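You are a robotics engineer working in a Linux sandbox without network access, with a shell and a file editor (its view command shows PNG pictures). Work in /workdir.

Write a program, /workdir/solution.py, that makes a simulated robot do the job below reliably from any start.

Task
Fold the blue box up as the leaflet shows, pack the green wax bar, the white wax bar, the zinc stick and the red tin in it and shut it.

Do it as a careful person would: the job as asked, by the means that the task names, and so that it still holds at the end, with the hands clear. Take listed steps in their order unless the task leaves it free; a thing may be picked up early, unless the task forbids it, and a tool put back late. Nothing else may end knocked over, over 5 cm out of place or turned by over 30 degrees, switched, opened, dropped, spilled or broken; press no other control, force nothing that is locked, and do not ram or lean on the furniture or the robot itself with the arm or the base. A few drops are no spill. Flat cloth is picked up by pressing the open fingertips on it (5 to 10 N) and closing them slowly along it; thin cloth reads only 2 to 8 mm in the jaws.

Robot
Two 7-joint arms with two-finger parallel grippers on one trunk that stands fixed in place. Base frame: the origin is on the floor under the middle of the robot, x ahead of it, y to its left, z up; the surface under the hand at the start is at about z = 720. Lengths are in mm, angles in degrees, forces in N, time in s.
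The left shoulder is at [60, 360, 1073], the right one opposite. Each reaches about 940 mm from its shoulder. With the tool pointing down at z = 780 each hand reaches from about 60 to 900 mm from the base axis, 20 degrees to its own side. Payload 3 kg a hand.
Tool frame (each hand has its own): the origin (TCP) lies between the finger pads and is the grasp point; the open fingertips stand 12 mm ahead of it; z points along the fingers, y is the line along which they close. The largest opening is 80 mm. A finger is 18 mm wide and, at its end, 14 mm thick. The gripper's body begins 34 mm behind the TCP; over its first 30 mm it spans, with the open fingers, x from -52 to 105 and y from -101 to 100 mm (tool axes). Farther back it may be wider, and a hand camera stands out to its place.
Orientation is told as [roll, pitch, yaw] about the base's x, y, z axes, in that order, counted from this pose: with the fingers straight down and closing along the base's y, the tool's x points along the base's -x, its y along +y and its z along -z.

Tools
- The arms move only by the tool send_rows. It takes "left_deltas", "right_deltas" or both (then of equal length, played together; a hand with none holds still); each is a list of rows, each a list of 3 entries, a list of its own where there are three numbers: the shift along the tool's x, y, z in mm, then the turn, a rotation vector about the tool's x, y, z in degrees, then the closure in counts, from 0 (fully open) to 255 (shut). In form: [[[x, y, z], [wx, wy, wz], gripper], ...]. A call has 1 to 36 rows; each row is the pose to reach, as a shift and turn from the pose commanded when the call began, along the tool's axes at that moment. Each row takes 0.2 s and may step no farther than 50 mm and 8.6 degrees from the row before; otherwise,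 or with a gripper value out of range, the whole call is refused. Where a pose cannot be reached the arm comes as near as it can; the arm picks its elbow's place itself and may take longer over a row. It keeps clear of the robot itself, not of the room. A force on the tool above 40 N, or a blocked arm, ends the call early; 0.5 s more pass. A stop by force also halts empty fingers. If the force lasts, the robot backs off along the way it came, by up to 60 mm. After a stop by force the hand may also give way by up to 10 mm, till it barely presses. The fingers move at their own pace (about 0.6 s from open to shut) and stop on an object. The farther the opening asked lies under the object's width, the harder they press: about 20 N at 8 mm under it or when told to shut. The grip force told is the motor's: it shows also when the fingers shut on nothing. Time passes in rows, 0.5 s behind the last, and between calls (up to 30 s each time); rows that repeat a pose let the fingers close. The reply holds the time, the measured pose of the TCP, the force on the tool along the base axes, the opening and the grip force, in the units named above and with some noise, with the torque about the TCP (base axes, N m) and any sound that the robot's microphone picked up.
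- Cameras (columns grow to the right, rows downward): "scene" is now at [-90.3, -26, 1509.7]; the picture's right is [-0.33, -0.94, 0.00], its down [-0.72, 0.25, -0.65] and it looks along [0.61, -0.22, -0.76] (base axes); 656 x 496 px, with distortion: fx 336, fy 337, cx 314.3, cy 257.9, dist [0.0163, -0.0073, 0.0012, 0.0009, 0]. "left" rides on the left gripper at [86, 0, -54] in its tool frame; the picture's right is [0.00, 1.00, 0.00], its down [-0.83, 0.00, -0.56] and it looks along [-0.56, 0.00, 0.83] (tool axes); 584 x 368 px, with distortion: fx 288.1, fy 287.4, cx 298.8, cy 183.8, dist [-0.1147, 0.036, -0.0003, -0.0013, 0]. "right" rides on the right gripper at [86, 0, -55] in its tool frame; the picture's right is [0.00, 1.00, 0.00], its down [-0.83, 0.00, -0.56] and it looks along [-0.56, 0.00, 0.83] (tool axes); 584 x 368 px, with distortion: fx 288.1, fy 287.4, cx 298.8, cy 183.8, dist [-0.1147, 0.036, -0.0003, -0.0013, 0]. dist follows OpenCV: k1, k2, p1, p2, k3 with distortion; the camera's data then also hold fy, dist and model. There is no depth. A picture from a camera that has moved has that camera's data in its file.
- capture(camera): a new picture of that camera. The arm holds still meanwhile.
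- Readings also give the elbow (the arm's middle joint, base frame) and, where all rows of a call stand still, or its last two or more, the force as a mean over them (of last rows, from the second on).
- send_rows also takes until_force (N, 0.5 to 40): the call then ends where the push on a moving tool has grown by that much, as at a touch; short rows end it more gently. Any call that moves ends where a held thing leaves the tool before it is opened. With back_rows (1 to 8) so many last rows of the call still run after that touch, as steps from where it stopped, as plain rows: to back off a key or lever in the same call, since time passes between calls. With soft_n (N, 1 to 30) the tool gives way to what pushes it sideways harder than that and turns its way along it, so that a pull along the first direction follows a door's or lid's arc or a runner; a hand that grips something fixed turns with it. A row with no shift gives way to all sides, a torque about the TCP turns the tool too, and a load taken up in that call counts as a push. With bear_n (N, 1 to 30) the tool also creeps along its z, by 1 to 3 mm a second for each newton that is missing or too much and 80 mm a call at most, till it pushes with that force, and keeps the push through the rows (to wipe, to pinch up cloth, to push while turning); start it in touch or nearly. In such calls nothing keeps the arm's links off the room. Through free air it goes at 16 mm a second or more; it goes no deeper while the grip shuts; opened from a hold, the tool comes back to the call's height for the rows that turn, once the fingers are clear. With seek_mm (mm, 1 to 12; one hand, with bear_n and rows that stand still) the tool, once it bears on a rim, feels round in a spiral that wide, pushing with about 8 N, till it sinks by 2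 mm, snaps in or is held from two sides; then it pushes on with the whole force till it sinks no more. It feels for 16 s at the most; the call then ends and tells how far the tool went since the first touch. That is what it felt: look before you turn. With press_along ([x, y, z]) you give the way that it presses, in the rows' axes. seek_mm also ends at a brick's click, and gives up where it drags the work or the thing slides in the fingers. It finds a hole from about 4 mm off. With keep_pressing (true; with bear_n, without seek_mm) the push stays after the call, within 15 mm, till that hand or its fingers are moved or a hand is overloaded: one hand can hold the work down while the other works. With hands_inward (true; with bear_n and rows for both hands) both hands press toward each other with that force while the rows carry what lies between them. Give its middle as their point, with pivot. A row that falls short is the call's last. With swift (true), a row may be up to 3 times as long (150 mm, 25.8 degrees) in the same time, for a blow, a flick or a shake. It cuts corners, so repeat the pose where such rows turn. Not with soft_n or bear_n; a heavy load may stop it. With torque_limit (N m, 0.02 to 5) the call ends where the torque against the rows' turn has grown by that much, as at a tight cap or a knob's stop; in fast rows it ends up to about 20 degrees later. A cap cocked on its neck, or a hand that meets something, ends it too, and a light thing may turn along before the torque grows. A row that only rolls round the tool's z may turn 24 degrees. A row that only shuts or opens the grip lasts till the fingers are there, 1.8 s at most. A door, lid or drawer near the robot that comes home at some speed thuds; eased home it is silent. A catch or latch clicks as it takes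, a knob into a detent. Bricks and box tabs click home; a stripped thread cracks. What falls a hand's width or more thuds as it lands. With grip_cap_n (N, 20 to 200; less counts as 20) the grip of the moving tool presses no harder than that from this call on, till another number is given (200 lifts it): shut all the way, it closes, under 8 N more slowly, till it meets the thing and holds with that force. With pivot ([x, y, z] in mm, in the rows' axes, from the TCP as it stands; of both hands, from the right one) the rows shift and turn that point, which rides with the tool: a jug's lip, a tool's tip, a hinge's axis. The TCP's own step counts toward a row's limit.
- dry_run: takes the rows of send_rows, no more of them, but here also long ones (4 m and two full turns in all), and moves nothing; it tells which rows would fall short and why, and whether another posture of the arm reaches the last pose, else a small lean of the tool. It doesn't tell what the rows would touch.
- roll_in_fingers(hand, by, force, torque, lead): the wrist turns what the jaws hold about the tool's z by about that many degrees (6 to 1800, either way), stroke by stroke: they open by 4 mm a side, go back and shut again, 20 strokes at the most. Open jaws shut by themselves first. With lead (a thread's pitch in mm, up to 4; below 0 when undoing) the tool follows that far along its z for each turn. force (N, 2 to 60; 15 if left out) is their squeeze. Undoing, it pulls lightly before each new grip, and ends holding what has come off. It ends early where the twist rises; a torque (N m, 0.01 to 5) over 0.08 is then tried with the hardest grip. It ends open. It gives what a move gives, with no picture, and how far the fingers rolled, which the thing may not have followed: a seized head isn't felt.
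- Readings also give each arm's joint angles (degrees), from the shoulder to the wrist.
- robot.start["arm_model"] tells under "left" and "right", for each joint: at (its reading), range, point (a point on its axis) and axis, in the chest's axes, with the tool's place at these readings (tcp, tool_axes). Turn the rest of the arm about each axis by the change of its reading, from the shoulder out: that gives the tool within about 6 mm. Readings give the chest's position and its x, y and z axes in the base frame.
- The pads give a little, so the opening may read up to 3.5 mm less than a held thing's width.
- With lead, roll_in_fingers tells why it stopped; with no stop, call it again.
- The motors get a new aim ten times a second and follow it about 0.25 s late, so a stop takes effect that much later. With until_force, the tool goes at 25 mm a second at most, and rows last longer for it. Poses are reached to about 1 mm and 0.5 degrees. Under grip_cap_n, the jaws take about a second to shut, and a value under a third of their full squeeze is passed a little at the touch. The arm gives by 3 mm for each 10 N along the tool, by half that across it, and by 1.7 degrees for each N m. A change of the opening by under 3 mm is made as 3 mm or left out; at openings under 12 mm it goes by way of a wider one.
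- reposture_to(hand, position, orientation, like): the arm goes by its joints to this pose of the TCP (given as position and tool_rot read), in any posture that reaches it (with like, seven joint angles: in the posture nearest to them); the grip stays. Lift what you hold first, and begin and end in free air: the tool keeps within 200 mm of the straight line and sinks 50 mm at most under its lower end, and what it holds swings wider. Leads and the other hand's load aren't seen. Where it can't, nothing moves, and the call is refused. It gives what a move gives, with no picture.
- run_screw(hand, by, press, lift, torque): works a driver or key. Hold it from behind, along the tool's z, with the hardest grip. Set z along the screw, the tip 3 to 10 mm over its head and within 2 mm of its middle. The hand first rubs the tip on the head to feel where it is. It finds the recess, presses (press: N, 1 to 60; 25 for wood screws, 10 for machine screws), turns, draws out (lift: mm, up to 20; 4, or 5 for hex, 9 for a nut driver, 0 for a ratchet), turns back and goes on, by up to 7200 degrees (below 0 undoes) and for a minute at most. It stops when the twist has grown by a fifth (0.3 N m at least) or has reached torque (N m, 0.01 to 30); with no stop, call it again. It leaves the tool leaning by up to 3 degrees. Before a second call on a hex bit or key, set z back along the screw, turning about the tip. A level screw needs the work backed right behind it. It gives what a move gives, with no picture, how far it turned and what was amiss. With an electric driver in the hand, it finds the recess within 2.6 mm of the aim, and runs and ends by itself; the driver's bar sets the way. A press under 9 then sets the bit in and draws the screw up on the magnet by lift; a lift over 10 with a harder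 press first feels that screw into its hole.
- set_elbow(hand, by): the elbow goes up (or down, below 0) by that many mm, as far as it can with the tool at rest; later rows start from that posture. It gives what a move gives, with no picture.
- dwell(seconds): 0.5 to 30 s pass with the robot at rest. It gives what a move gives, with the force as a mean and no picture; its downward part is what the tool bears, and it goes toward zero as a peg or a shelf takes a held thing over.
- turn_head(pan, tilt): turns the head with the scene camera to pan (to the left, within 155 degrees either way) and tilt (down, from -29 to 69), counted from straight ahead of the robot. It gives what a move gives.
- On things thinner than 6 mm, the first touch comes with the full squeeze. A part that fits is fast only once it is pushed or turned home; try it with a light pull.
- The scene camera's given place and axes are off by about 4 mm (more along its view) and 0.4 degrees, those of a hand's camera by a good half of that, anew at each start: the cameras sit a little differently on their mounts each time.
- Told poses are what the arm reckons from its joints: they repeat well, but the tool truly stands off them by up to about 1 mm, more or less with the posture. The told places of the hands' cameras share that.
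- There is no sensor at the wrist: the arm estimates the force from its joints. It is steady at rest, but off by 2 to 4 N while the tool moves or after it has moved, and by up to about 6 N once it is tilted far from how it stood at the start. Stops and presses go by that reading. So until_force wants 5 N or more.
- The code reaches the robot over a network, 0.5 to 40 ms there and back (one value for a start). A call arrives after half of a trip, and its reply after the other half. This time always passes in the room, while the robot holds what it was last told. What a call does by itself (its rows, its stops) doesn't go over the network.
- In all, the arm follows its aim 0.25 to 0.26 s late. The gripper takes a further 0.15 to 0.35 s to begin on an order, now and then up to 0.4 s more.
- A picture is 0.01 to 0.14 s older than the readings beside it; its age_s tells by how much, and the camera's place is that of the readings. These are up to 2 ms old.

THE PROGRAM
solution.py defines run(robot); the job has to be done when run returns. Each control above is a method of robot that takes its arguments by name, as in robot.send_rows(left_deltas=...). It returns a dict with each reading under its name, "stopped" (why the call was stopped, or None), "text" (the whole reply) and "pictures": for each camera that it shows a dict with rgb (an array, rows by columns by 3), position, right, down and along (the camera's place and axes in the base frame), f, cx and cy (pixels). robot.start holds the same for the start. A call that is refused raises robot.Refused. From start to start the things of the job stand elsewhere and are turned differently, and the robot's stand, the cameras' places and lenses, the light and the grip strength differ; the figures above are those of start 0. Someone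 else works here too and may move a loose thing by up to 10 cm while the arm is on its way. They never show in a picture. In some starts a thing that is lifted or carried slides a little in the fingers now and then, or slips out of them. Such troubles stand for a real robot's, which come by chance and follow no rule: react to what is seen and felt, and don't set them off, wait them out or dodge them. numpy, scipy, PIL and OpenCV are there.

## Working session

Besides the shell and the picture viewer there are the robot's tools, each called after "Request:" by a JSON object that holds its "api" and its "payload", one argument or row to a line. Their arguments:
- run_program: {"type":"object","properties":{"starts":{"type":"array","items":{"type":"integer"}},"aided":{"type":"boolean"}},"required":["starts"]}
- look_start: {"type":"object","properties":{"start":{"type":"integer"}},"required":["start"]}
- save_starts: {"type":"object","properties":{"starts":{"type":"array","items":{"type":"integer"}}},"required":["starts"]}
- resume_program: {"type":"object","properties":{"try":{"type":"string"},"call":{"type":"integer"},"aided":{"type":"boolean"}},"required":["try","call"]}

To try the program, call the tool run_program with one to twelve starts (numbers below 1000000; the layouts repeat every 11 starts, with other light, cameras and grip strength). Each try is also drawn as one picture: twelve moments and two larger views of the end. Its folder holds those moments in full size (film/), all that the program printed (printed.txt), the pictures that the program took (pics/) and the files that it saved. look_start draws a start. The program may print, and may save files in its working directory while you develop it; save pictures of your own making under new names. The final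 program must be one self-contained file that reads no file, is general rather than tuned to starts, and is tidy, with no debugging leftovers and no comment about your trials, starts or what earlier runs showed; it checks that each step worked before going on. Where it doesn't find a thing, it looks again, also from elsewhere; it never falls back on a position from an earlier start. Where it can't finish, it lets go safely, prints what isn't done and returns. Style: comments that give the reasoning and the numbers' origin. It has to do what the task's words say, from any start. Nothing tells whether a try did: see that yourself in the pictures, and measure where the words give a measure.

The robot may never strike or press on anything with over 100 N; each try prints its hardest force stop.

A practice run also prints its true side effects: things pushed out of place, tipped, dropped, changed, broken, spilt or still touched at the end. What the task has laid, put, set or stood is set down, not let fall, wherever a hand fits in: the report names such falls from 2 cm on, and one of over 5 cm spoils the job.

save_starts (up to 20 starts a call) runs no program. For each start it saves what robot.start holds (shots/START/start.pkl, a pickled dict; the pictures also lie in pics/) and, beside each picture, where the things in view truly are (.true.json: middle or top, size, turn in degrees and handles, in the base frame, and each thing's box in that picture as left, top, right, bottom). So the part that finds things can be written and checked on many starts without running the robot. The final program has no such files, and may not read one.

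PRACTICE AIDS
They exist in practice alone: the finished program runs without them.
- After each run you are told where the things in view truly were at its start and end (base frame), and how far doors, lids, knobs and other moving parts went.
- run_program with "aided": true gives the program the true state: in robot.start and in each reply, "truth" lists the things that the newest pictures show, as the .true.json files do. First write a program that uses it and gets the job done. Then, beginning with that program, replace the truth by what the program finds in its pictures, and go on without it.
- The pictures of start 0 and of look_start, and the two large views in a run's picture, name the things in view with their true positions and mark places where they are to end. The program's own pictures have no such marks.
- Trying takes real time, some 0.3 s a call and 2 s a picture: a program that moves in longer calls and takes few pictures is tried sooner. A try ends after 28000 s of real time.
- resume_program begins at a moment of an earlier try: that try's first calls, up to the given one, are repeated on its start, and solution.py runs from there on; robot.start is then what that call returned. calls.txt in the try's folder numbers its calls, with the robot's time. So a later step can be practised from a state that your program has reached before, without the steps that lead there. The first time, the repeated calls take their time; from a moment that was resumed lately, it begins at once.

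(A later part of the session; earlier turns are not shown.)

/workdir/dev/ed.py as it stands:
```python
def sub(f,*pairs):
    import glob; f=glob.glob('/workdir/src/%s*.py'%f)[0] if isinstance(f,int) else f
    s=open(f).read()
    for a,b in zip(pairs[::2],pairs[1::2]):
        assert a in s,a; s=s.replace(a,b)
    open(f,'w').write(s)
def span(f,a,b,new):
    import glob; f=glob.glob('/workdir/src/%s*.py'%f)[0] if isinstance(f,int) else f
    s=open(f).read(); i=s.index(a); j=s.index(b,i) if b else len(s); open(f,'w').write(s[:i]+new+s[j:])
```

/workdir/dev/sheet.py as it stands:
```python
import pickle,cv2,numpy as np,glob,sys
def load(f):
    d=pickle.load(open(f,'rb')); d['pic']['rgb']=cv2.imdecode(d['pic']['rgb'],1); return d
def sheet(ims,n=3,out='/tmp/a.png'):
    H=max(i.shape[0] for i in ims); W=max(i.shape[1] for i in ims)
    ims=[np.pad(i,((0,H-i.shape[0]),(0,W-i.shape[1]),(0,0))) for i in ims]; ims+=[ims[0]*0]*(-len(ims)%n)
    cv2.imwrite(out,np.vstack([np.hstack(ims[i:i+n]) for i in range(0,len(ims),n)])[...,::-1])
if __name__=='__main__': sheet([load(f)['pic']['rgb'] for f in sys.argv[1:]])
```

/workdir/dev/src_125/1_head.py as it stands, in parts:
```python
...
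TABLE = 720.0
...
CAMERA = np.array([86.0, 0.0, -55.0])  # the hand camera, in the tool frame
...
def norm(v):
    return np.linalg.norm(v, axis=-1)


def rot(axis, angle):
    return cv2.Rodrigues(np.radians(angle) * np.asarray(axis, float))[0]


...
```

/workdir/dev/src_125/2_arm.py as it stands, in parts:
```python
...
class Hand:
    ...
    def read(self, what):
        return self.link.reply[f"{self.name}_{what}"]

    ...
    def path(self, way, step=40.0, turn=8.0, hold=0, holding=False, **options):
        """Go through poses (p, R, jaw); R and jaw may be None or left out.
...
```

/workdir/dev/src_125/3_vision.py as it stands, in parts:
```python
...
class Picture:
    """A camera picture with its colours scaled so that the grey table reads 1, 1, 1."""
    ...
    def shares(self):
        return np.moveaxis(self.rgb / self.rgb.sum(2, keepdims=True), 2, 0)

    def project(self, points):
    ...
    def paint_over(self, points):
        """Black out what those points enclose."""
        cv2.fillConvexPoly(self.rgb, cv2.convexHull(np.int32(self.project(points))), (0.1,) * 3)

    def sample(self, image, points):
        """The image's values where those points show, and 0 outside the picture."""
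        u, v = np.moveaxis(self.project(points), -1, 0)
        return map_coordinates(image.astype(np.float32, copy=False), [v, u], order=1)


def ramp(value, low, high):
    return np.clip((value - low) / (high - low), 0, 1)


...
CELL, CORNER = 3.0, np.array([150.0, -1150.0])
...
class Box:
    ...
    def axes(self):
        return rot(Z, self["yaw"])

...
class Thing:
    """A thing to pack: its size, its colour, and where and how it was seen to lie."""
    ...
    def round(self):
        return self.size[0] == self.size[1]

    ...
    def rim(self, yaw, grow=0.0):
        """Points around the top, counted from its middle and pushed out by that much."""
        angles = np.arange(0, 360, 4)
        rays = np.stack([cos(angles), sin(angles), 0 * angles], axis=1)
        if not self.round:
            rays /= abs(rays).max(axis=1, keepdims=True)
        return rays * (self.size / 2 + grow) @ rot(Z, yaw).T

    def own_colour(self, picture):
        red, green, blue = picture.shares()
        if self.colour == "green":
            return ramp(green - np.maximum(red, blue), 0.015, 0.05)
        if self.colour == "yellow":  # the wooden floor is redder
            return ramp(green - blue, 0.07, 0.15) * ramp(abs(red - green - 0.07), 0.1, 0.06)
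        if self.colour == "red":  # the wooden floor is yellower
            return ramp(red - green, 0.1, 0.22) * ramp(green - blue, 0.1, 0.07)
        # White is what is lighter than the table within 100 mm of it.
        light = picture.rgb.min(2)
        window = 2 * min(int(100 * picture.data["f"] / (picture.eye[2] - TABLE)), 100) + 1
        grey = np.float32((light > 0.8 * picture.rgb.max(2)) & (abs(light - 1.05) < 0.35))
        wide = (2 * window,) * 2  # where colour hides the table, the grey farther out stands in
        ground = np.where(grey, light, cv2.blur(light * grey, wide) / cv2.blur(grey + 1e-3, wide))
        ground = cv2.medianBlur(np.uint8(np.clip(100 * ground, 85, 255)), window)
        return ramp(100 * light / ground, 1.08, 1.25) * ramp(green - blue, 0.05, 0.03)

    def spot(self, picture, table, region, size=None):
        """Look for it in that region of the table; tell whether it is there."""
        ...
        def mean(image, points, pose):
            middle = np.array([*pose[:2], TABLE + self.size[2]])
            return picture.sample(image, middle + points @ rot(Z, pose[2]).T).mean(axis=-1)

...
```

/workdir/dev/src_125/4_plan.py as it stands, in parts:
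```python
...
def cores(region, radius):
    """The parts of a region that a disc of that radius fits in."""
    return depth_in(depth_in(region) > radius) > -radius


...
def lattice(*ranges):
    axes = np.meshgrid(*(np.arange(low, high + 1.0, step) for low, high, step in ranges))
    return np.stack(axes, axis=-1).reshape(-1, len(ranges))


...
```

Request:
{"api": "save_starts", "payload": {
  "starts": [2140,2141,2142,2143,2144,2145,2146,2147,2148,2149,2150,2151,2152,2153,2154,2155,2156,2157,2158,2159]
}}

```text
shots/2140: start.pkl, pics/000_scene.true.json, pics/000_right.true.json, pics/000_left.true.json
shots/2141: start.pkl, pics/000_scene.true.json, pics/000_right.true.json, pics/000_left.true.json
shots/2142: start.pkl, pics/000_scene.true.json, pics/000_right.true.json, pics/000_left.true.json
shots/2143: start.pkl, pics/000_scene.true.json, pics/000_right.true.json, pics/000_left.true.json
shots/2144: start.pkl, pics/000_scene.true.json, pics/000_right.true.json, pics/000_left.true.json
shots/2145: start.pkl, pics/000_scene.true.json, pics/000_right.true.json, pics/000_left.true.json
shots/2146: start.pkl, pics/000_scene.true.json, pics/000_right.true.json, pics/000_left.true.json
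shots/2147: start.pkl, pics/000_scene.true.json, pics/000_right.true.json, pics/000_left.true.json
shots/2148: start.pkl, pics/000_scene.true.json, pics/000_right.true.json, pics/000_left.true.json
shots/2149: start.pkl, pics/000_scene.true.json, pics/000_right.true.json, pics/000_left.true.json
shots/2150: start.pkl, pics/000_scene.true.json, pics/000_right.true.json, pics/000_left.true.json
shots/2151: start.pkl, pics/000_scene.true.json, pics/000_right.true.json, pics/000_left.true.json
shots/2152: start.pkl, pics/000_scene.true.json, pics/000_right.true.json, pics/000_left.true.json
shots/2153: start.pkl, pics/000_scene.true.json, pics/000_right.true.json, pics/000_left.true.json
shots/2154: start.pkl, pics/000_scene.true.json, pics/000_right.true.json, pics/000_left.true.json
shots/2155: start.pkl, pics/000_scene.true.json, pics/000_right.true.json, pics/000_left.true.json
shots/2156: start.pkl, pics/000_scene.true.json, pics/000_right.true.json, pics/000_left.true.json
shots/2157: start.pkl, pics/000_scene.true.json, pics/000_right.true.json, pics/000_left.true.json
shots/2158: start.pkl, pics/000_scene.true.json, pics/000_right.true.json, pics/000_left.true.json
shots/2159: start.pkl, pics/000_scene.true.json, pics/000_right.true.json, pics/000_left.true.json
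```

```bash
cd /workdir; ls runs/125_start273; cat runs/125_start273/calls.txt | head -5; sed -n 140,238p src/3_vision.py
```

```text
calls.txt
film
film.png
pics
printed.txt
solution.py
1 2.7 s reposture_to
2 5.5 s reposture_to
3 7.8 s reposture_to
4 7.8 s capture
5 12.9 s reposture_to
    def at(self, x, y, z=0.0):
        """A point of the box frame in the base frame."""
        return [self["x"], self["y"], TABLE + self["z"]] + self.axes @ [x, y, z]

    def sheets(self):
        """Each panel's outline and normal in the base frame."""
        frames = {None: (self.axes, self.at(0, 0))}
        for name, panel in PANELS.items():
            R, origin = frames[panel.parent]
            bend = rot([panel.out[1], -panel.out[0], 0], self[name])
            R, origin = frames[name] = R @ bend, origin + R @ (panel.hinge - bend @ panel.hinge)
            yield origin + panel.outline @ R.T, R[:, 2]

    def render(self, picture):
        """Where the picture should be blue: on the card's faces, but not on its cut edges."""
        fine, (rows, columns), layers = 3, picture.blue.shape, []
        for name, (outline, normal) in zip(PANELS, self.sheets()):
            half = normal * CARD / 2 * np.sign(normal @ (picture.eye - outline[0]))
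            pixels = picture.project(np.vstack([outline + half, outline - half]))
            pixels = np.round(16 * ((pixels + 0.5) * fine - 0.5)).astype(np.int32)
            level = round((outline[:, 2].mean() - TABLE - self["z"]) / 18)
            rim = 255 if name in ("front wall", "wall top", "back wall", "lid") else 0  # creases
            layers += [(level, rim, cv2.convexHull(pixels)), (level, 255, pixels[:len(outline)])]
        image = np.zeros((rows * fine, columns * fine), np.uint8)
        for _, shade, pixels in sorted(layers, key=lambda layer: layer[:2]):
            cv2.fillConvexPoly(image, pixels, shade, shift=4)
        return cv2.resize(image, (columns, rows), interpolation=cv2.INTER_AREA) / np.float32(255)

    def render_with(self, picture, name, value):
        kept, self.state[name] = self[name], value
        image = self.render(picture)
        self.state[name] = kept
        return image

    def search(self, picture, spread):
        """Find the box anywhere in the picture, turned by up to that much from its last yaw."""
        plan = [outline - self.at(0, 0) for outline, _ in self.sheets()]

        def template(turn):
            return stamp([p @ rot(Z, turn).T for p in plan], (191, 191), -95 * CELL)

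        evidence = picture.sample(1.6 * picture.blue - 0.6, GRID + CARD * Z)
        _, x, y, turn = best_match(evidence, template, np.arange(-spread, spread + 1, 5))
        self.state.update(x=x, y=y, yaw=self["yaw"] + turn)

    def scan(self, picture, name):
        """Try a crease in every shape it can rest in; tell which pixels that can change."""
        angles = np.arange(-6.0, 112, 2)
        if name in EARS:  # they are straight until their side is bent far in, which splays them
            angles = np.arange(-44.0, 112, 2) if self[PANELS[name].parent] > 70 else np.zeros(1)
        names, shapes = SHAPES.get(name, ([name], angles[:, None]))
        images = []
        for shape in shapes:
            self.state.update(zip(names, shape))
            images.append(self.render(picture))
        best = np.argmin([np.square(image - picture.blue).sum() for image in images])
        self.state.update(zip(names, shapes[best]))
        return cv2.dilate(np.ptp(images, axis=0), np.ones((15, 15))) > 0.5

    def refine(self, picture, names, blurs, trusted=True):
        """Gauss-Newton on the blurred edges; those that a hand hides show no edge to pull at."""
        for blur in blurs:
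            def soft(image):
                return cv2.GaussianBlur(image, (0, 0), blur)

            seen, drawn = soft(picture.blue), soft(self.render(picture))
            near = (seen > 0.04) & (seen < 0.96) & trusted
            miss = (seen - drawn)[near]
            weight = np.clip(1 - (miss / 0.8) ** 2, 0, 1)
            slope = np.array([
                soft(self.render_with(picture, name, self[name] + 0.7)
                     - self.render_with(picture, name, self[name] - 0.7))[near] / 1.4
                for name in names]) * weight
            damping = 0.02 * np.eye(len(names))
            for name, change in zip(names, np.linalg.solve(slope @ slope.T + damping,
                                                           slope @ (miss * weight))):
                self.state[name] += np.clip(change, -3 * blur, 3 * blur)

    def fit(self, picture, bent):
        """Fit pose and angles, and tell whether that came off; bent creases may be anywhere."""
        unsure = np.any([self.scan(picture, name) for name in bent], axis=0)
        self.refine(picture, ["x", "y", "yaw"], (8, 8, 6, 4, 3, 2, 2), ~unsure)
        for name in bent:
            self.scan(picture, name)
        # Panels that stand inside the outline show too little to be followed all the time.
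        loose = [name for name in PANELS if name in bent or abs(self[name]) > 10
                 and not name.endswith(("ear", "top", "inner wall"))]
        self.refine(picture, ["x", "y", "yaw", *loose], (2, 1.5, 1, 1))
        return self.agreement(picture) > 0.62  # the shut lid's print hides a quarter

    def agreement(self, picture):
        """The share of the expected edges that show within 2 pixels."""
        drawn = local_range(np.uint8(self.render(picture) > 0.5), 2)
        seen = local_range(np.uint8(picture.blue > 0.5), 5)
        return (drawn & seen).sum() / max(drawn.sum(), 200)


# ---------------------------------------------------------------- the four things
```

```bash
cd /workdir && nproc && cat > dev/t_col.py <<'E'
import glob,json,sys,pickle
for f in sorted(glob.glob('src/[1-4]*.py')): exec(open(f).read())
def pic(f):
    d=json.load(open(f[:-4]+'.json')); d['rgb']=cv2.imread(f)[...,::-1]; return Picture(d)
TH={"green wax bar":"green","white wax bar":"white","zinc stick":"yellow","red tin":"red"}
def one(f):
    P=pic(f); tr=json.load(open(f[:-4]+'.true.json'))['things']; out=[]
    r,g,b=P.shares(); raw=P.data['rgb'].astype(float)+4; scale=(raw/P.rgb)[0,0]
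    H,W=r.shape
    for o in tr:
        if o['name'] not in TH or 'box' not in o: continue
        l,t_,rr,bb=o['box']
        if l<3 or t_<3 or rr>W-3 or bb>H-3: continue
        t=Thing(o['name'],o['size'],TH[o['name']])
        c=np.array([*o['centre'][:2],TABLE+o['size'][2]])
        s=np.array(o['size'])/2*(0.68 if t.round else 0.85)
        pts=c+lattice((-s[0],s[0],2),(-s[1],s[1],2),(0,0,1))@rot(Z,o['yaw']).T
        own=t.own_colour(P)
        main={'green':g-np.maximum(r,b),'yellow':g-b,'red':r-g,'white':P.rgb.min(2)}[t.colour]
        v=P.sample(main,pts); sel=(v>=np.percentile(v,60))&(v<=np.percentile(v,90))
        ring=c-o['size'][2]*Z+t.rim(o['yaw'],45)
        gr=np.median(P.sample(P.rgb.min(2),ring))
        out.append(dict(f=f,cam=f.split('_')[-1][:-4],col=t.colour,scale=scale,main=v[sel].mean(),gb=P.sample(g-b,pts)[sel].mean(),rg=P.sample(r-g,pts)[sel].mean(),own=P.sample(own,pts)[sel].mean(),ground=gr,box=o['box'],raw=[P.sample(raw[...,k],pts)[sel].mean() for k in range(3)]))
    return out
if __name__=='__main__':
    from multiprocessing import Pool
    fs=sorted(glob.glob('shots/*/pics/000_*.png'))
    with Pool(4) as p: R=sum(p.map(one,fs),[])
    pickle.dump(R,open('/tmp/col.pkl','wb'))
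    np.set_printoptions(precision=3,suppress=True,linewidth=150)
    for cam in ('scene','right','left'):
        for col in TH.values():
            S=[x for x in R if x['cam']==cam and x['col']==col]
            if not S: continue
            print(cam,col,len(S))
            for k in ('main','gb','rg','own'):
                print('   ',k,np.percentile([x[k] for x in S],[0,2,10,50,90,98,100]))
        print(cam,'scale',np.percentile([x['scale'].mean() for x in R if x['cam']==cam],[0,2,10,50,90,98,100]))
E
python3 dev/t_col.py
```

```text
2
scene green 191
    main [0.048 0.053 0.06  0.067 0.074 0.078 0.082]
    gb [0.049 0.054 0.062 0.07  0.079 0.088 0.092]
    rg [-0.09  -0.088 -0.084 -0.077 -0.071 -0.067 -0.063]
    own [0.81  0.939 0.979 0.997 1.    1.    1.   ]
scene white 191
    main [1.043 1.148 1.229 1.33  1.398 1.427 1.458]
    gb [-0.029 -0.02  -0.012 -0.004  0.001  0.003  0.005]
    rg [-0.028 -0.024 -0.02  -0.013 -0.007 -0.     0.013]
    own [0.556 0.734 0.836 0.957 0.984 0.99  0.995]
scene yellow 191
    main [0.003 0.057 0.104 0.142 0.17  0.206 0.224]
    gb [0.003 0.057 0.104 0.142 0.17  0.206 0.224]
    rg [-0.021 -0.018 -0.003  0.019  0.046  0.08   0.085]
    own [0.    0.054 0.278 0.773 0.969 0.992 1.   ]
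scene red 188
    main [0.01  0.035 0.057 0.105 0.208 0.297 0.326]
    gb [0.    0.007 0.014 0.025 0.038 0.041 0.045]
    rg [0.01  0.035 0.057 0.105 0.208 0.297 0.326]
    own [0.    0.    0.005 0.188 0.741 0.965 0.995]
scene scale [139.667 151.333 154.    165.    175.667 180.8   184.   ]
right green 43
    main [0.057 0.058 0.06  0.064 0.066 0.067 0.068]
    gb [0.068 0.07  0.072 0.08  0.083 0.083 0.083]
    rg [-0.07  -0.07  -0.069 -0.066 -0.065 -0.063 -0.061]
    own [0.972 0.975 0.985 1.    1.    1.    1.   ]
right white 46
    main [1.33  1.343 1.374 1.478 1.562 1.642 1.643]
    gb [-0.018 -0.016 -0.005  0.001  0.005  0.006  0.006]
    rg [-0.004 -0.004 -0.001  0.006  0.008  0.01   0.014]
    own [0.941 0.974 0.988 0.996 0.999 1.    1.   ]
right yellow 191
    main [0.116 0.132 0.149 0.175 0.187 0.193 0.199]
    gb [0.116 0.132 0.149 0.175 0.187 0.193 0.199]
    rg [-0.016  0.005  0.02   0.052  0.07   0.078  0.079]
    own [0.273 0.597 0.89  0.993 0.999 1.    1.   ]
right red 189
    main [0.053 0.073 0.099 0.144 0.206 0.23  0.274]
    gb [0.017 0.018 0.023 0.035 0.043 0.046 0.049]
    rg [0.053 0.073 0.099 0.144 0.206 0.23  0.274]
    own [0.001 0.01  0.104 0.352 0.6   0.686 0.885]
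right scale [ 94.667 116.    130.    145.    168.333 179.373 187.667]
left green 120
    main [0.046 0.055 0.059 0.062 0.064 0.066 0.067]
    gb [0.055 0.071 0.075 0.079 0.082 0.084 0.086]
    rg [-0.069 -0.067 -0.065 -0.063 -0.06  -0.057 -0.051]
    own [0.853 0.993 0.998 1.    1.    1.    1.   ]
left white 133
    main [1.381 1.508 1.544 1.64  1.693 1.718 1.766]
    gb [-0.038 -0.014 -0.005  0.001  0.005  0.009  0.014]
    rg [-0.021 -0.009 -0.001  0.007  0.011  0.016  0.02 ]
    own [0.984 0.99  0.996 0.999 1.    1.    1.   ]
left red 32
    main [0.059 0.067 0.093 0.139 0.211 0.249 0.281]
    gb [0.014 0.015 0.02  0.029 0.038 0.041 0.042]
    rg [0.059 0.067 0.093 0.139 0.211 0.249 0.281]
    own [0.    0.011 0.083 0.321 0.671 0.81  0.941]
left scale [100.667 114.    120.467 136.    154.667 164.533 180.333]
```

```bash
cd /workdir && cat > /tmp/m2.py <<'E'
import sys; sys.path.insert(0,'dev')
from t_col import *
from sheet import sheet
R=pickle.load(open('/tmp/col.pkl','rb'))
S=sorted([x for x in R if x['cam']=='right' and x['col']=='yellow'],key=lambda x:x['main'])
for x in S[:8]: print(x['f'],x['scale'].round(),round(x['main'],3),round(x['rg'],3),np.round(x['raw']),round(x['ground'],2))
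fs=['runs/125_start273/pics/%s.png'%n for n in ('000_right','010_right','013_right','027_right','029_right','049_right','005_scene')]+[x['f'] for x in S[:2]]
for f in fs:
    P=pic(f); raw=P.data['rgb'].astype(float)+4; print(f,(raw/P.rgb)[0,0].round(),np.percentile(P.rgb.reshape(-1,3),99.9,axis=0).round(2))
sheet([pic(f).data['rgb'][:368,:584] for f in fs],3)
E
python3 /tmp/m2.py
```

```text
shots/2050/pics/000_right.png [170. 165. 157.] 0.116 0.005 [230. 221. 144.] 1.02
shots/109/pics/000_right.png [188. 179. 166.] 0.116 -0.01 [251. 246. 158.] 1.05
shots/2038/pics/000_right.png [165. 161. 156.] 0.119 0.015 [229. 215. 140.] 1.05
shots/2054/pics/000_right.png [148. 152. 151.] 0.132 0.049 [214. 193. 121.] 1.03
shots/2095/pics/000_right.png [163. 165. 157.] 0.132 0.017 [237. 229. 140.] 1.04
shots/114/pics/000_right.png [170. 173. 167.] 0.133 0.01 [253. 251. 156.] 1.11
shots/2117/pics/000_right.png [172. 165. 155.] 0.133 0.009 [239. 224. 135.] 1.01
shots/5/pics/000_right.png [136. 137. 130.] 0.134 0.009 [196. 192. 117.] 1.08
runs/125_start273/pics/000_right.png [186. 193. 193.] [1.38 1.33 1.33]
runs/125_start273/pics/010_right.png [167. 174. 173.] [1.49 1.45 1.48]
runs/125_start273/pics/013_right.png [161. 166. 165.] [1.61 1.56 1.57]
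runs/125_start273/pics/027_right.png [159. 165. 163.] [1.62 1.57 1.59]
runs/125_start273/pics/029_right.png [152. 157. 155.] [1.64 1.62 1.66]
runs/125_start273/pics/049_right.png [166. 172. 172.] [1.49 1.47 1.48]
runs/125_start273/pics/005_scene.png [186. 186. 182.] [1.39 1.39 1.42]
shots/2050/pics/000_right.png [170. 165. 157.] [1.52 1.49 1.43]
shots/109/pics/000_right.png [188. 179. 166.] [1.38 1.44 1.44]
```

View /tmp/a.png

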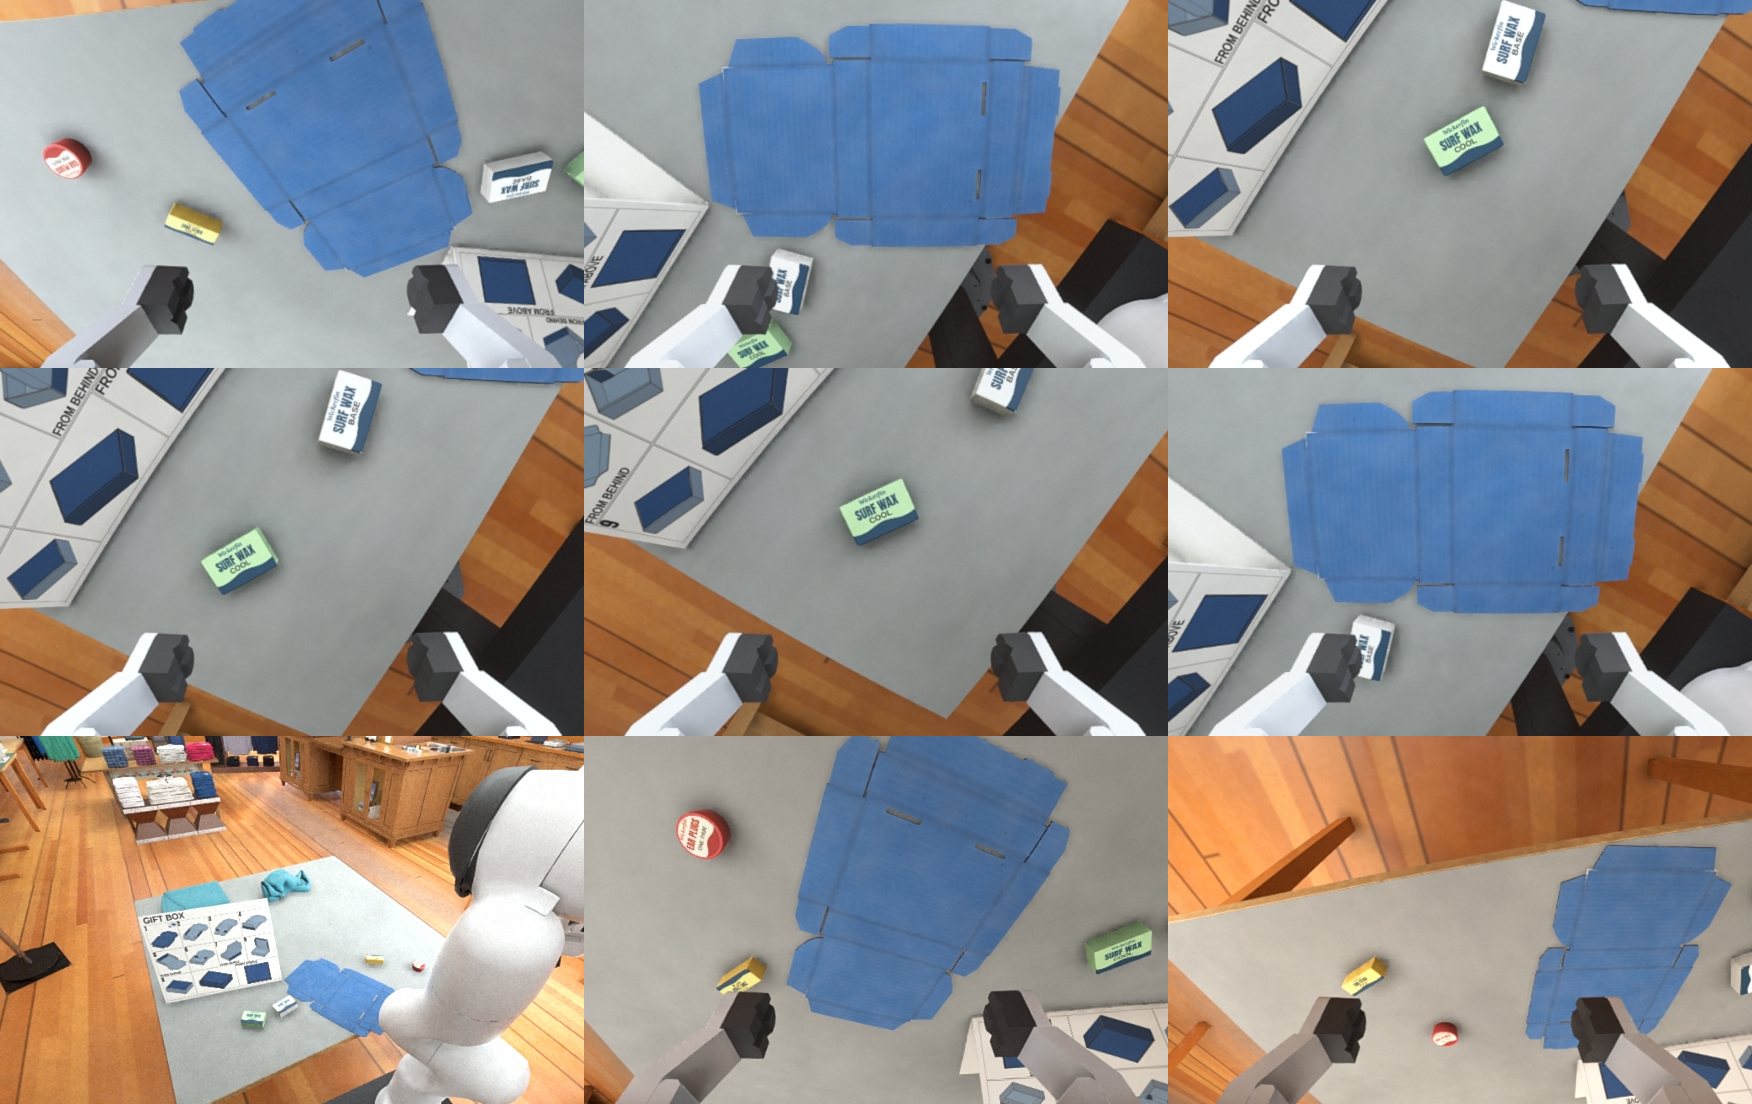

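```bash
cd /workdir && cat > dev/t_col2.py <<'E'
import glob,json,sys,pickle,types
for f in sorted(glob.glob('src/[1-4]*.py')): exec(open(f).read())
cv2.setNumThreads(1)
def pic(f,wash=0):
    d=json.load(open(f[:-4]+'.json')); d['rgb']=cv2.imread(f)[...,::-1]
    P=Picture(d)
    if f.endswith('right.png'):
        A=P.axes.T@np.array([[0,1,0],[-.83,0,-.56],[-.56,0,.83]]); p=P.eye-A@CAMERA
        for k in (-1,1): P.paint_over(p + [[x, k * y, z] for x in (-11, 11) for y, z in ((38, 6), (57, 6), (74, -34), (38, -34))] @ A.T)
    return P
def local(P):
    global GRID,CORNER
    CORNER=P.eye[:2]-240
    GRID=np.stack(np.meshgrid(CORNER[0]+np.arange(0,480,CELL),CORNER[1]+np.arange(0,480,CELL),[TABLE],indexing='ij'),-1)[:,:,0]
    return GRID
def things(): return [Thing("g",(75,48,24),"green"),Thing("w",(75,48,24),"white"),Thing("y",(70,27,26),"yellow"),Thing("r",(48,48,22),"red")]
def one(f):
    P=pic(f); G=local(P); c=np.array([*P.eye[:2],TABLE]); out=[]
    table=types.SimpleNamespace(edge=np.ones(G.shape[:2]))
    r,g,b=P.shares(); raw=P.data['rgb'].astype(float)+4
    for t in things():
        t.spot(P,table,norm(G-c)<60); 
        if t.place is None: out.append(dict(f=f,col=t.colour,score=t.score)); continue
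        s=t.size/2*0.9
        pts=t.place+t.size[2]*Z+lattice((-s[0],s[0],2),(-s[1],s[1],2),(0,0,1))@rot(Z,t.yaw).T
        if t.round: pts=pts[norm(pts-t.place-t.size[2]*Z)<23]
        main={'green':g-np.maximum(r,b),'yellow':g-b,'red':r-g,'white':P.rgb.min(2)}[t.colour]
        v=P.sample(main,pts); sel=(v>=np.percentile(v,75))&(v<=np.percentile(v,95))
        gr=np.median(P.sample(P.rgb.min(2),t.place+t.rim(t.yaw,55)))
        out.append(dict(f=f,col=t.colour,score=t.score,main=v[sel].mean(),gb=P.sample(g-b,pts)[sel].mean(),rg=P.sample(r-g,pts)[sel].mean(),ground=gr,place=t.place,yaw=t.yaw))
    return out
if __name__=='__main__':
    from multiprocessing import Pool
    fs=[f for r in ('113','118','123','125') for f in sorted(glob.glob('runs/%s_*/pics/*_right.png'%r)) if '000_' not in f]
    print(len(fs))
    with Pool(2) as p: R=sum(p.map(one,fs,20),[])
    pickle.dump(R,open(sys.argv[1],'wb'))
    np.set_printoptions(precision=3,suppress=True,linewidth=170)
    for col in ('green','white','yellow','red'):
        S=[x for x in R if x['col']==col]
        print(col,np.histogram([x['score'] for x in S],np.arange(0,0.81,0.04))[0])
        for k in ('main','gb','rg'): print('   ',k,np.percentile([x[k] for x in S if k in x],[0,1,5,50,95,99,100]))
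E
time python3 dev/t_col2.py /tmp/old.pkl
```

```text
2462
green [1730   31   41   99  109  119   23    4    3    1    4    3    2    3    4  124  149   13    0    0]
    main [0.047 0.052 0.058 0.063 0.066 0.067 0.067]
    gb [0.061 0.063 0.072 0.08  0.083 0.084 0.085]
    rg [-0.069 -0.068 -0.067 -0.064 -0.059 -0.054 -0.053]
white [1644   70   54   49   79   19    3    7   11   29   44   47   80  134  169   23    0    0    0    0]
    main [1.356 1.398 1.462 1.637 1.699 1.721 1.759]
    gb [-0.031 -0.025 -0.016 -0.     0.006  0.017  0.026]
    rg [-0.019 -0.017 -0.004  0.006  0.013  0.016  0.029]
yellow [2085    7    0    1    6    3    5    5    0    1    1    2    4   10   59  176   89    7    1    0]
    main [0.138 0.152 0.164 0.186 0.196 0.2   0.207]
    gb [0.138 0.152 0.164 0.186 0.196 0.2   0.207]
    rg [-0.01   0.003  0.017  0.066  0.085  0.089  0.093]
red [2226    6    2    1    4   10   35   63   72   31   11    0    0    1    0    0    0    0    0    0]
    main [0.229 0.231 0.242 0.271 0.299 0.304 0.346]
    gb [-0.003 -0.001 -0.     0.013  0.02   0.022  0.023]
    rg [0.229 0.231 0.242 0.271 0.299 0.304 0.346]
real	3m52.981s
user	7m10.234s
sys	0m13.491s
```

```bash
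cd /workdir && cat > dev/t_gap.py <<'E'
import sys; sys.path.insert(0,'dev')
from t_col2 import *
from sheet import sheet
R=pickle.load(open(sys.argv[1],'rb')); ims=[]
for spec in sys.argv[2:]:
    col,lo,hi=spec.split(':')
    for x in sorted([x for x in R if x['col']==col and float(lo)<=x['score']<float(hi)],key=lambda x:x['score']):
        P=pic(x['f']); u,v=np.int32(P.project(np.array([*P.eye[:2],TABLE+24])))
        i=np.ascontiguousarray(P.data['rgb'][max(v-85,0):v+85,u-85:u+85]); f=x['f'].split('/')
        cv2.putText(i,'%s%.2f %s/%s'%(col[0],x['score'],f[1][:3]+'_'+f[1][-3:],f[3][:-10]),(2,12),0,.42,(255,0,255),1); ims.append(i)
print(len(ims)); sheet(ims[:66],11)
E
python3 dev/t_gap.py /tmp/old.pkl yellow:0.04:0.4 red:0.04:0.25
```

```text
52
```

View /tmp/a.png

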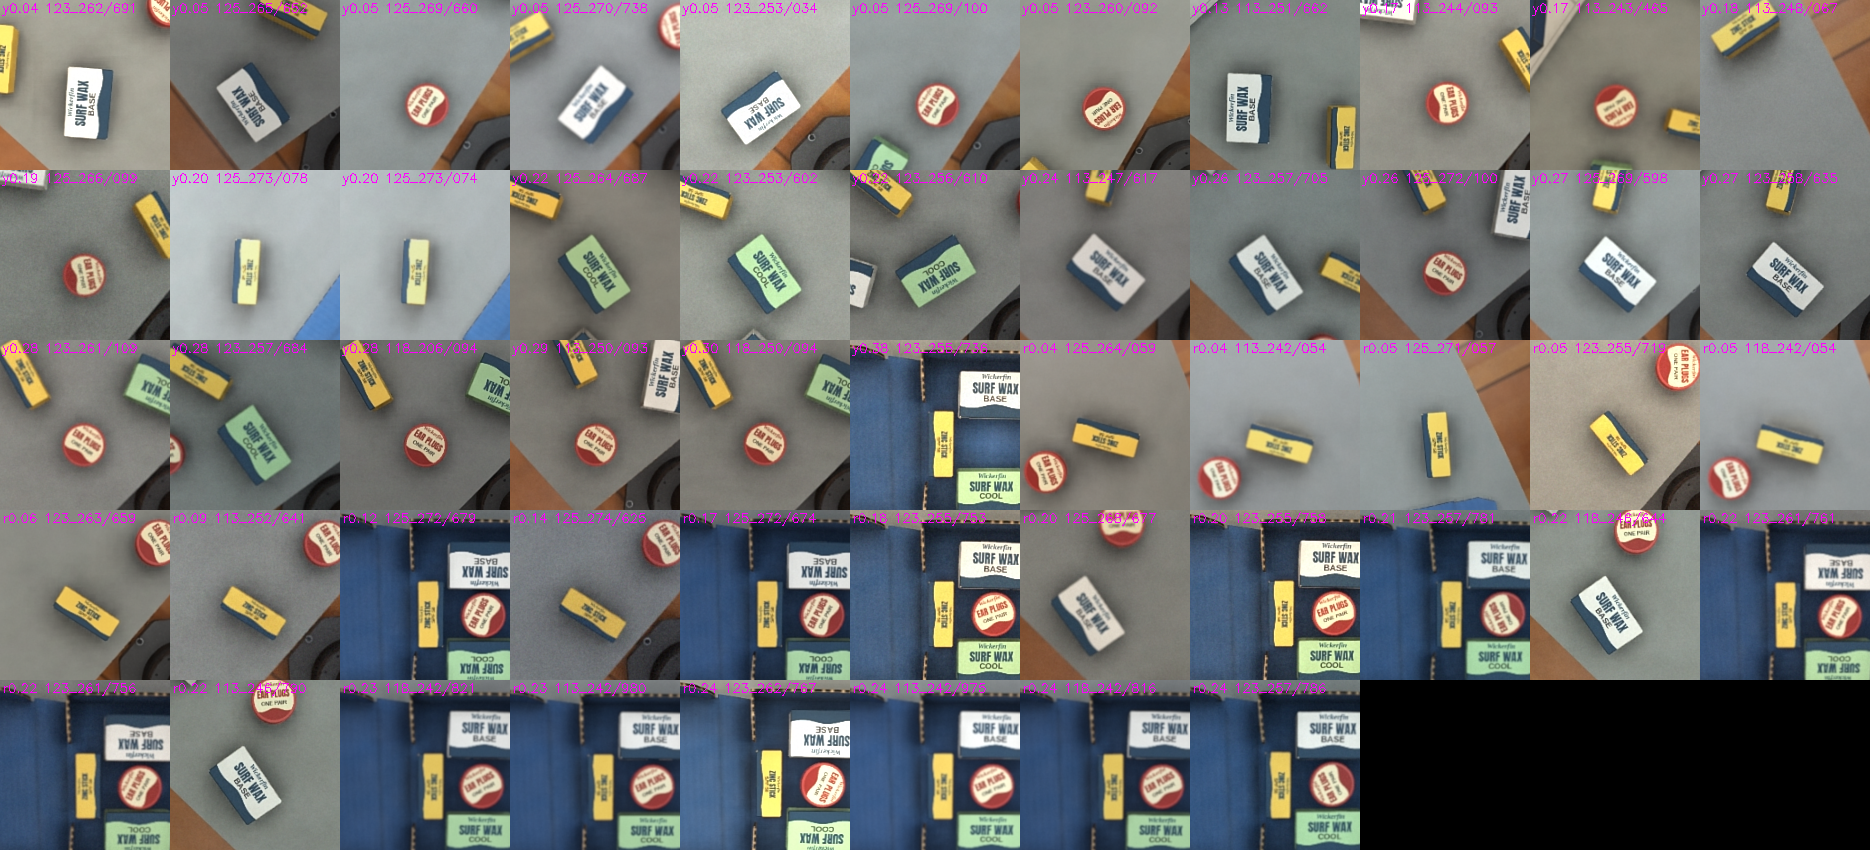

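```bash
cd /workdir && python3 - <<'E'
import cv2,numpy as np
for f,(u,v) in (('runs/125_start273/pics/074_right.png',(280,150)),):
    i=cv2.imread(f)[...,::-1]; print(i[v+10,u-8:u+28:2].T); print(i[v,20:560:40].T)
i=cv2.imread('runs/125_start273/pics/029_right.png')[...,::-1]; print(i[125:185:3,285].T)
E
grep -n "spot(\|own_colour\|\.measure(" src/*.py; sed -n 330,560p src/6_job.py
```

```text
[[129 120  79  79 129 229 229 231 230 231 231 231 231 229 134 106 109 118]
 [132 127 100 104 145 235 234 235 234 235 235 236 235 229 129 106 111 121]
 [133 132 121 130 134 178 169 169 168 167 167 168 167 161  95 101 111 119]]
[[191 187 187 190 186 181 158 178 169  92  79  72  73  71]
 [199 193 194 197 194 190 164 177 177 134 120 113 107 109]
 [199 195 194 197 195 190 165 126 177 187 173 165 153 159]]
[[177 135 137 197 168  82 100  92 185 139 195 192 181  51  55  55  53  86
   93 115]
 [205 175 175 236 206 116 134 128 220 171 235 233 217  80  83  82  64  89
   97 119]
 [173 143 153 194 183 116 138 121 187 135 188 184 187  96 108 106  72  88
   94 116]]
src/3_vision.py:267:    def own_colour(self, picture):
src/3_vision.py:284:    def spot(self, picture, table, region, size=None):
src/3_vision.py:297:        evidence = picture.sample(self.own_colour(picture), level) * (table.edge > 0)
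src/3_vision.py:316:        top = ramp(red - blue, 0.03, 0.2) if self.colour == "red" else self.own_colour(picture)
src/3_vision.py:345:                     if self.spot(picture, table, near, self.flat[axes])]
src/6_job.py:123:                if not any(thing.spot(view, table, free) for view in self.views()):
src/6_job.py:129:                if not thing.spot(picture, table, free & (norm(GRID - place) < 150)):
src/6_job.py:131:                thing.measure(picture, table)
src/6_job.py:149:                found = [thing.spot(scene, table, table.room > 0) for thing in self.things]
src/6_job.py:441:            if (thing not in self.packed and seen.spot(picture, self.table, near)
        hand.move(top + 50 * Z, hold=2)
        hand.tare()
        low = hand.lower_to(top) < CARD + 4
        if low:
            hand.press(6)
            note(hand, "on top")  # DEV
            hand.move(hand.p + shift, step=1.5, hold=1)
            note(hand, "drawn %s" % shift)  # DEV
            thing.place = thing.place + shift
        hand.rise(170)
        return low

    def topple(self, thing):
        """Tip a standing thing over, away from the table's edge."""
        hand, (along, across, _) = self.right, rot(Z, thing.yaw).T
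        ahead = max(across, -across,
                    key=lambda ahead: lookup(self.table.edge, [thing.place + 60 * ahead])[0])
        _, thickness, height = thing.size
        p = thing.place + (40 - thickness / 2) * ahead + (0.72 * height + TIP) * Z
        hand.fly(p - 8 * ahead, upright(self.easier(p, along)), 80, height=130)
        hand.lower_to(p - 8 * ahead)
        # The pad rises as it pushes, so that the thing tips and does not slide.
        hand.path([(p,), (p + 14 * ahead + 9 * Z,), (p + 38 * ahead + 12 * Z,)], step=3)

    def clear_way(self, name):
        """Plan the box's route to that panel's station, and set aside what is in the way."""
        route = self.table.choose_route(self.box_pose(), self.stations[name])
        coming = dict(list(self.stations.items())[list(WORK).index(name):])
        loose = [thing for thing in self.things if thing not in self.packed]
        for thing in loose:
            def parking():
                others = [other for other in loose if other is not thing]
                return self.table.choose_parking(thing, others, route, coming)

            def parked():
                self.left_away()
                self.look_for(thing, thing.trail)
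                return parking() is None and not thing.standing

            if parking() is not None:
                self.until(f"the {thing.name} out of the way", parked,
                           lambda: self.carry(thing, parking()), tries=8)
                self.look()  # a flight from there straight down to the box could graze the leaflet
        return route

    def box_pose(self):
        return np.array([self.box["x"], self.box["y"], self.box["yaw"]])

    def tow(self, name):
        """Slide the box toward a station, by a side wall or, while it is flat, by its slots."""
        hand, box = self.right, self.box
        route = self.clear_way(name)
        walls = [x * HALF_X for side, x in SIDES.items() if box[f"{side} side"] > 70]
        flat, middle, ey = not walls, box.at(0, 0), box.axes[:, 1]
        spot = box.at(0, -62, CARD) if flat else box.at(walls[0], 0, 44)  # above what is packed
        swings = route[:, 2] - box["yaw"]
        swings += flat * np.clip(swings, -3, 3)  # the fingers' play in the slots
        frames = [(np.array([x, y, TABLE]), rot(Z, swing))
                  for (x, y, _), swing in zip(route, swings)]

        def stretch(side):
            """How far the wrist can follow the route, and how easily."""
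            twists = np.abs([hand.twist(origin + turn @ (spot - middle), upright(turn @ side))
                             for origin, turn in frames])
            return np.cumprod(twists < 135).sum(), -twists.max()

        side = max(ey, -ey, key=stretch)
        frames = frames[:stretch(side)[0]]
        if flat:
            # Trailing fingertips slide, and leading ones dig in; but the wrist needs room.
            origin, turn = frames[-1]
            forward = (origin + turn @ (spot - middle) - spot) @ ey < -2 * abs(swings[-1])
            lean = -22 if forward and norm(box.at(0, -145)[:2] - SHOULDER["right"]) > 370 else 22
            hand.hold_down(spot, side, lean * side @ ey, 76, 11, height=170)
        else:
            hand.fly(spot, upright(side), 30, height=170)
            hand.move(spot + 25 * Z)
            hand.lower_to(spot)
            hand.move(None, None, 0, hold=5, grip_cap_n=20)
        way = [(origin + turn @ (hand.p - middle), turn @ hand.R) for origin, turn in frames]
        try:
            hand.path(way, step=12, turn=4, hold=1, until_force=26)
        finally:
            reached = np.argmin([norm(p - hand.pose()[0]) for p, _ in way])
            box.state.update(zip(("x", "y", "yaw"), route[reached]))
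        note(hand, "towed")  # DEV
        hand.set_jaw(max(hand.jaw, 30))
        hand.rise(130)

    def ready_for(self, name):
        """Whether the box lies nearly as well for the work on that panel as at its station."""
        pose, station = self.box_pose(), self.stations[name]
        return (norm((pose - station)[:2]) < 20 and abs(wrap(pose[2] - station[2])) < 7
                and self.table.lack(pose, name) < self.table.lack(station, name) + 12)

    def settle(self, name):
        """Make sure, from the newest look, that the box is ready and nothing lies near it."""
        def tow_and_look():
            try:
                self.tow(name)
            except Mishap as mishap:
                print(f"Sliding the box: {mishap}")
                self.let_go()
            self.look()

        x, y, _ = np.moveaxis((GRID - self.box.at(0, 0)) @ self.box.axes, -1, 0)
        near = (abs(x) < 200) & (abs(y - 35) < 305) & (self.table.room > 25)
        picture = self.picture
        for thing in self.things:
            seen = Thing(thing.name, thing.flat, thing.colour)
            # Cut by the picture's edge, a thing seems shifted by up to half its length.
            if (thing not in self.packed and seen.spot(picture, self.table, near)
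                    and norm(seen.place - thing.place) > thing.flat[0] / 2):
                self.left_away()
                self.look_for(thing, [seen.place])
                self.look()
                self.clear_way(name)
        self.until("the box to where both arms reach it", lambda: self.ready_for(name),
                   tow_and_look, tries=10)

    # ------------------------------------------------------------ the leaflet's steps

    def fold(self, name, along, final, enough, hold):
        """Bend a panel to the final angle, until it rests at no less than enough.

        The right hand works that far along its crease; the left one pins the blank at y = hold.
        """
        box, starts = self.box, 2
        ears = [ear for ear in EARS if PANELS[ear].parent == name]

        def camera_side():
            if PANELS[name].out[0]:
                return box.axes[:, 1]  # away from the left hand
            return self.easier(box.at(*PANELS[name].hinge), box.axes[:, 0])

        def done():
            self.left_aside()
            self.look(name, *ears)
            return box[name] >= enough

        def act():
            nonlocal starts
            self.settle(name)
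            if starts and box[name] < 65:
                # From above, a started panel looks much like a flat one, so the grip has to tell.
                held = start_fold(self.right, box, name, along, camera_side())
                starts = 0 if held else starts - 1
                return
            starts = 2
            self.left_aside()
            waiting = box.at(0, 200), upright(camera_side()), 0, 130
            self.right.fly(*waiting)
            lean = 15 if hold < -50 else 5
            self.left.hold_down(box.at(0, hold, CARD), -box.axes[:, 1], lean, 80, 29)
            push_over(self.right, box, name, along, camera_side(), final)
            self.right.fly(*waiting)

        self.until(f"the {name} folded up", done, act, tries=18)

    def raise_sides(self):
        self.clear_way("left side")
        for side in SIDES:
            self.fold(f"{side} side", 45 * Y, 152, 85, -100)

    def fold_ears(self, end):
        box, names = self.box, [f"{side} {end} ear" for side in SIDES]

        def done():
            self.left_aside()
            self.look(*names)
            return min(box[name] for name in names) >= 78

        def act():
            due = [name for name in WORK if name in names and box[name] < 78]
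            self.settle(due[0])
            self.left_aside()
            if end == "front":
                self.right.hold_down(box.at(0, 135, CARD), box.axes[:, 1], 15, 80, 22)
            else:
                self.hold_front_wall()
            for name in filter(self.ready_for, due):
                fold_ear(self.left if end == "front" else self.right, box, name.split()[0], end)

        self.until(f"the {end} ears folded in", done, act, tries=5)

    def hold_front_wall(self, lean=36):
        """The left hand pins the tray by its doubled front wall, leaning out of the other's way.

        The fingertips hold on the wall's outer edge, but would slide off its inner one.
        """
        box, ey = self.box, self.box.axes[:, 1]
        self.right.fly(box.at(0, 170), upright(box.axes[:, 0]), height=200)
        top = box.at(0, -HALF_Y - WALL * cos(box["front wall"]), WALL + CARD)
        self.left.hold_down(top + 1.5 * ey, -ey, lean, 80)
        note(self.left, "wall top")  # DEV

    def lock_front_wall(self):
        box, pressed = self.box, False

        def standing():
            return box["front wall"] > 80 and box["inner wall"] > 80

        def done():
            self.left_aside()
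            self.look("front wall")
            return standing() and pressed

        def act():
            nonlocal pressed
            pressed = False
            self.settle("front wall")
            self.left_aside()
            if standing():  # a push on the wall's top clicks the tabs home
                self.hold_front_wall(lean=0)
                pressed = True
            elif box["inner wall"] < 15:
                # The wall top is too narrow to stay flat, so the bend centres on its middle.
                self.right.fly(box.at(0, 200), upright(box.axes[:, 1]), height=130)
                start_fold(self.left, box, "inner wall", 0 * X, box.axes[:, 0], 5)
            else:
                roll_front_wall(self.left, self.right, box)

        self.until("the front wall rolled over and locked", done, act, tries=14)

    def fold_lid(self):
        """Wings and flap are creased against the table, before the back wall lifts them off it."""
        box = self.box
        self.fold("right lid wing", 52 * Y, 158, 89, 0)
        self.fold("left lid wing", 55 * Y, 158, 89, -20)  # the right forearm comes nearer here
        self.fold("lid flap", 0 * X, 102, 50, 0)
        self.clear_way("back wall")
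```

```bash
cd /workdir && python3 - <<'E'
exec(open('dev/ed.py').read())
sub(3,'''        if self.colour == "yellow":  # the wooden floor is redder
            return ramp(green - blue, 0.07, 0.15) * ramp(abs(red - green - 0.07), 0.1, 0.06)
''','''        if self.colour == "yellow":
            # Green tops blue by 0.19, and by half that under a lamp. The wooden floor is redder.
            return ramp(green - blue, 0.04, 0.11) * ramp(abs(red - green - 0.055), 0.095, 0.065)
''')
E
cat > dev/t_col3.py <<'E'
import sys; sys.path.insert(0,'dev')
import t_col2 as T
from t_col2 import *
def two(f):
    P=pic(f); G=local(P); c=np.array([*P.eye[:2],TABLE]); out=[]
    rgb=cv2.GaussianBlur(P.rgb,(0,0),1)
    floor=cores(P.sample(rgb[...,0]/rgb[...,2],G)>1.4,30)
    table=types.SimpleNamespace(edge=1.0-floor)
    for t in things():
        t.place=None; reg=norm(G-c)<170
        t.spot(P,table,reg); s=t.score
        if t.place is not None and s>.25:
            out.append(dict(f=f,col=t.colour,score=s,place=t.place,true=True,off=norm(t.place-c)))
            reg&=norm(G-t.place)>75; t.place=None; t.spot(P,table,reg)
        out.append(dict(f=f,col=t.colour,score=t.score,place=t.place,true=False))
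    return out
if __name__=='__main__':
    from multiprocessing import Pool
    fs=[f for r in ('113','123','125') for f in sorted(glob.glob('runs/%s_*/pics/*_right.png'%r)) if '000_' not in f]
    with Pool(2) as p: R=sum(p.map(two,fs,20),[])
    pickle.dump(R,open(sys.argv[1],'wb'))
    np.set_printoptions(precision=3,suppress=True,linewidth=170)
    for col in ('green','white','yellow','red'):
        for nm,sel in (('centred',lambda x:x['true'] and x['off']<25),('aside',lambda x:x['true'] and x['off']>=25),('false',lambda x:not x['true'])):
            print(col,nm,np.histogram([x['score'] for x in R if x['col']==col and sel(x)],np.arange(0,0.81,0.04))[0])
E
time python3 dev/t_col3.py /tmp/new.pkl
```

```text
green centred [ 0  0  0  0  0  0  0  0  0  0  1  0  2  0  3 76 99  6  0  0]
green aside [  0   0   0   0   0   0   3   1   6   5   2   4   6   5  10 124 250 186  28   8]
green false [2169    3    4    9    2    5    3    0    0    0    0    0    0    0    0    0    0    0    0    0]
white centred [ 0  0  0  0  0  0  0  0  0  0  0  0  0 18 86 17  0  0  0  0]
white aside [  0   0   0   0   0   0   0   0   5  15   5   9  29 179 334 114   1   0   0   0]
white false [1583  212   89   49   80   14   30   23   18   19   16   18    7    4   30    3    0    0    0    0]
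yellow centred [  0   0   0   0   0   0   0   0   0   0   0   0   0   2   0   0   3 112 109   6]
yellow aside [  0   0   0   0   0   0  68 113  25   4   0   1   3   0   0   0   6  32  73  22]
yellow false [1312  325  125  127  141  119   39    7    0    0    0    0    0    0    0    0    0    0    0    0]
red centred [ 0  0  0  0  0  0  5 24 43 20  8  0  0  1  0  0  0  0  0  0]
red aside [ 0  0  0  0  0  0  3 23 78 80 30  0  0  0  0  0  0  0  0  0]
red false [1281  227  384  263   38    2    0    0    0    0    0    0    0    0    0    0    0    0    0    0]
real	3m50.119s
user	7m19.299s
sys	0m10.627s
```

```bash
cd /workdir && cat > dev/t_gap.py <<'E'
import sys,random; sys.path.insert(0,'dev')
from t_col2 import *
from sheet import sheet
R=pickle.load(open(sys.argv[1],'rb')); ims=[]
for spec in sys.argv[2:]:
    col,lo,hi,n=spec.split(':')[:4]; kind=spec.split(':')[4:]
    S=[x for x in R if x['col']==col and float(lo)<=x['score']<float(hi) and x['place'] is not None and (not kind or not x['true'])]
    random.seed(1); random.shuffle(S)
    for x in sorted(S[:int(n)],key=lambda x:x['score']):
        P=pic(x['f']); u,v=np.int32(P.project(x['place']+24*Z))
        i=np.ascontiguousarray(np.pad(P.data['rgb'],((100,100),(100,100),(0,0)))[v+30:v+170,u+30:u+170]); f=x['f'].split('/')
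        cv2.putText(i,'%s%.2f %s/%s'%(col[0],x['score'],f[1][-3:],f[3][:-10]),(2,12),0,.42,(255,0,255),1); ims.append(i)
print(len(ims)); sheet(ims[:66],11)
E
python3 dev/t_gap.py /tmp/new.pkl yellow:0.24:0.45:22 green:0.24:0.4:11 white:0.3:0.7:22:f
```

```text
55
```

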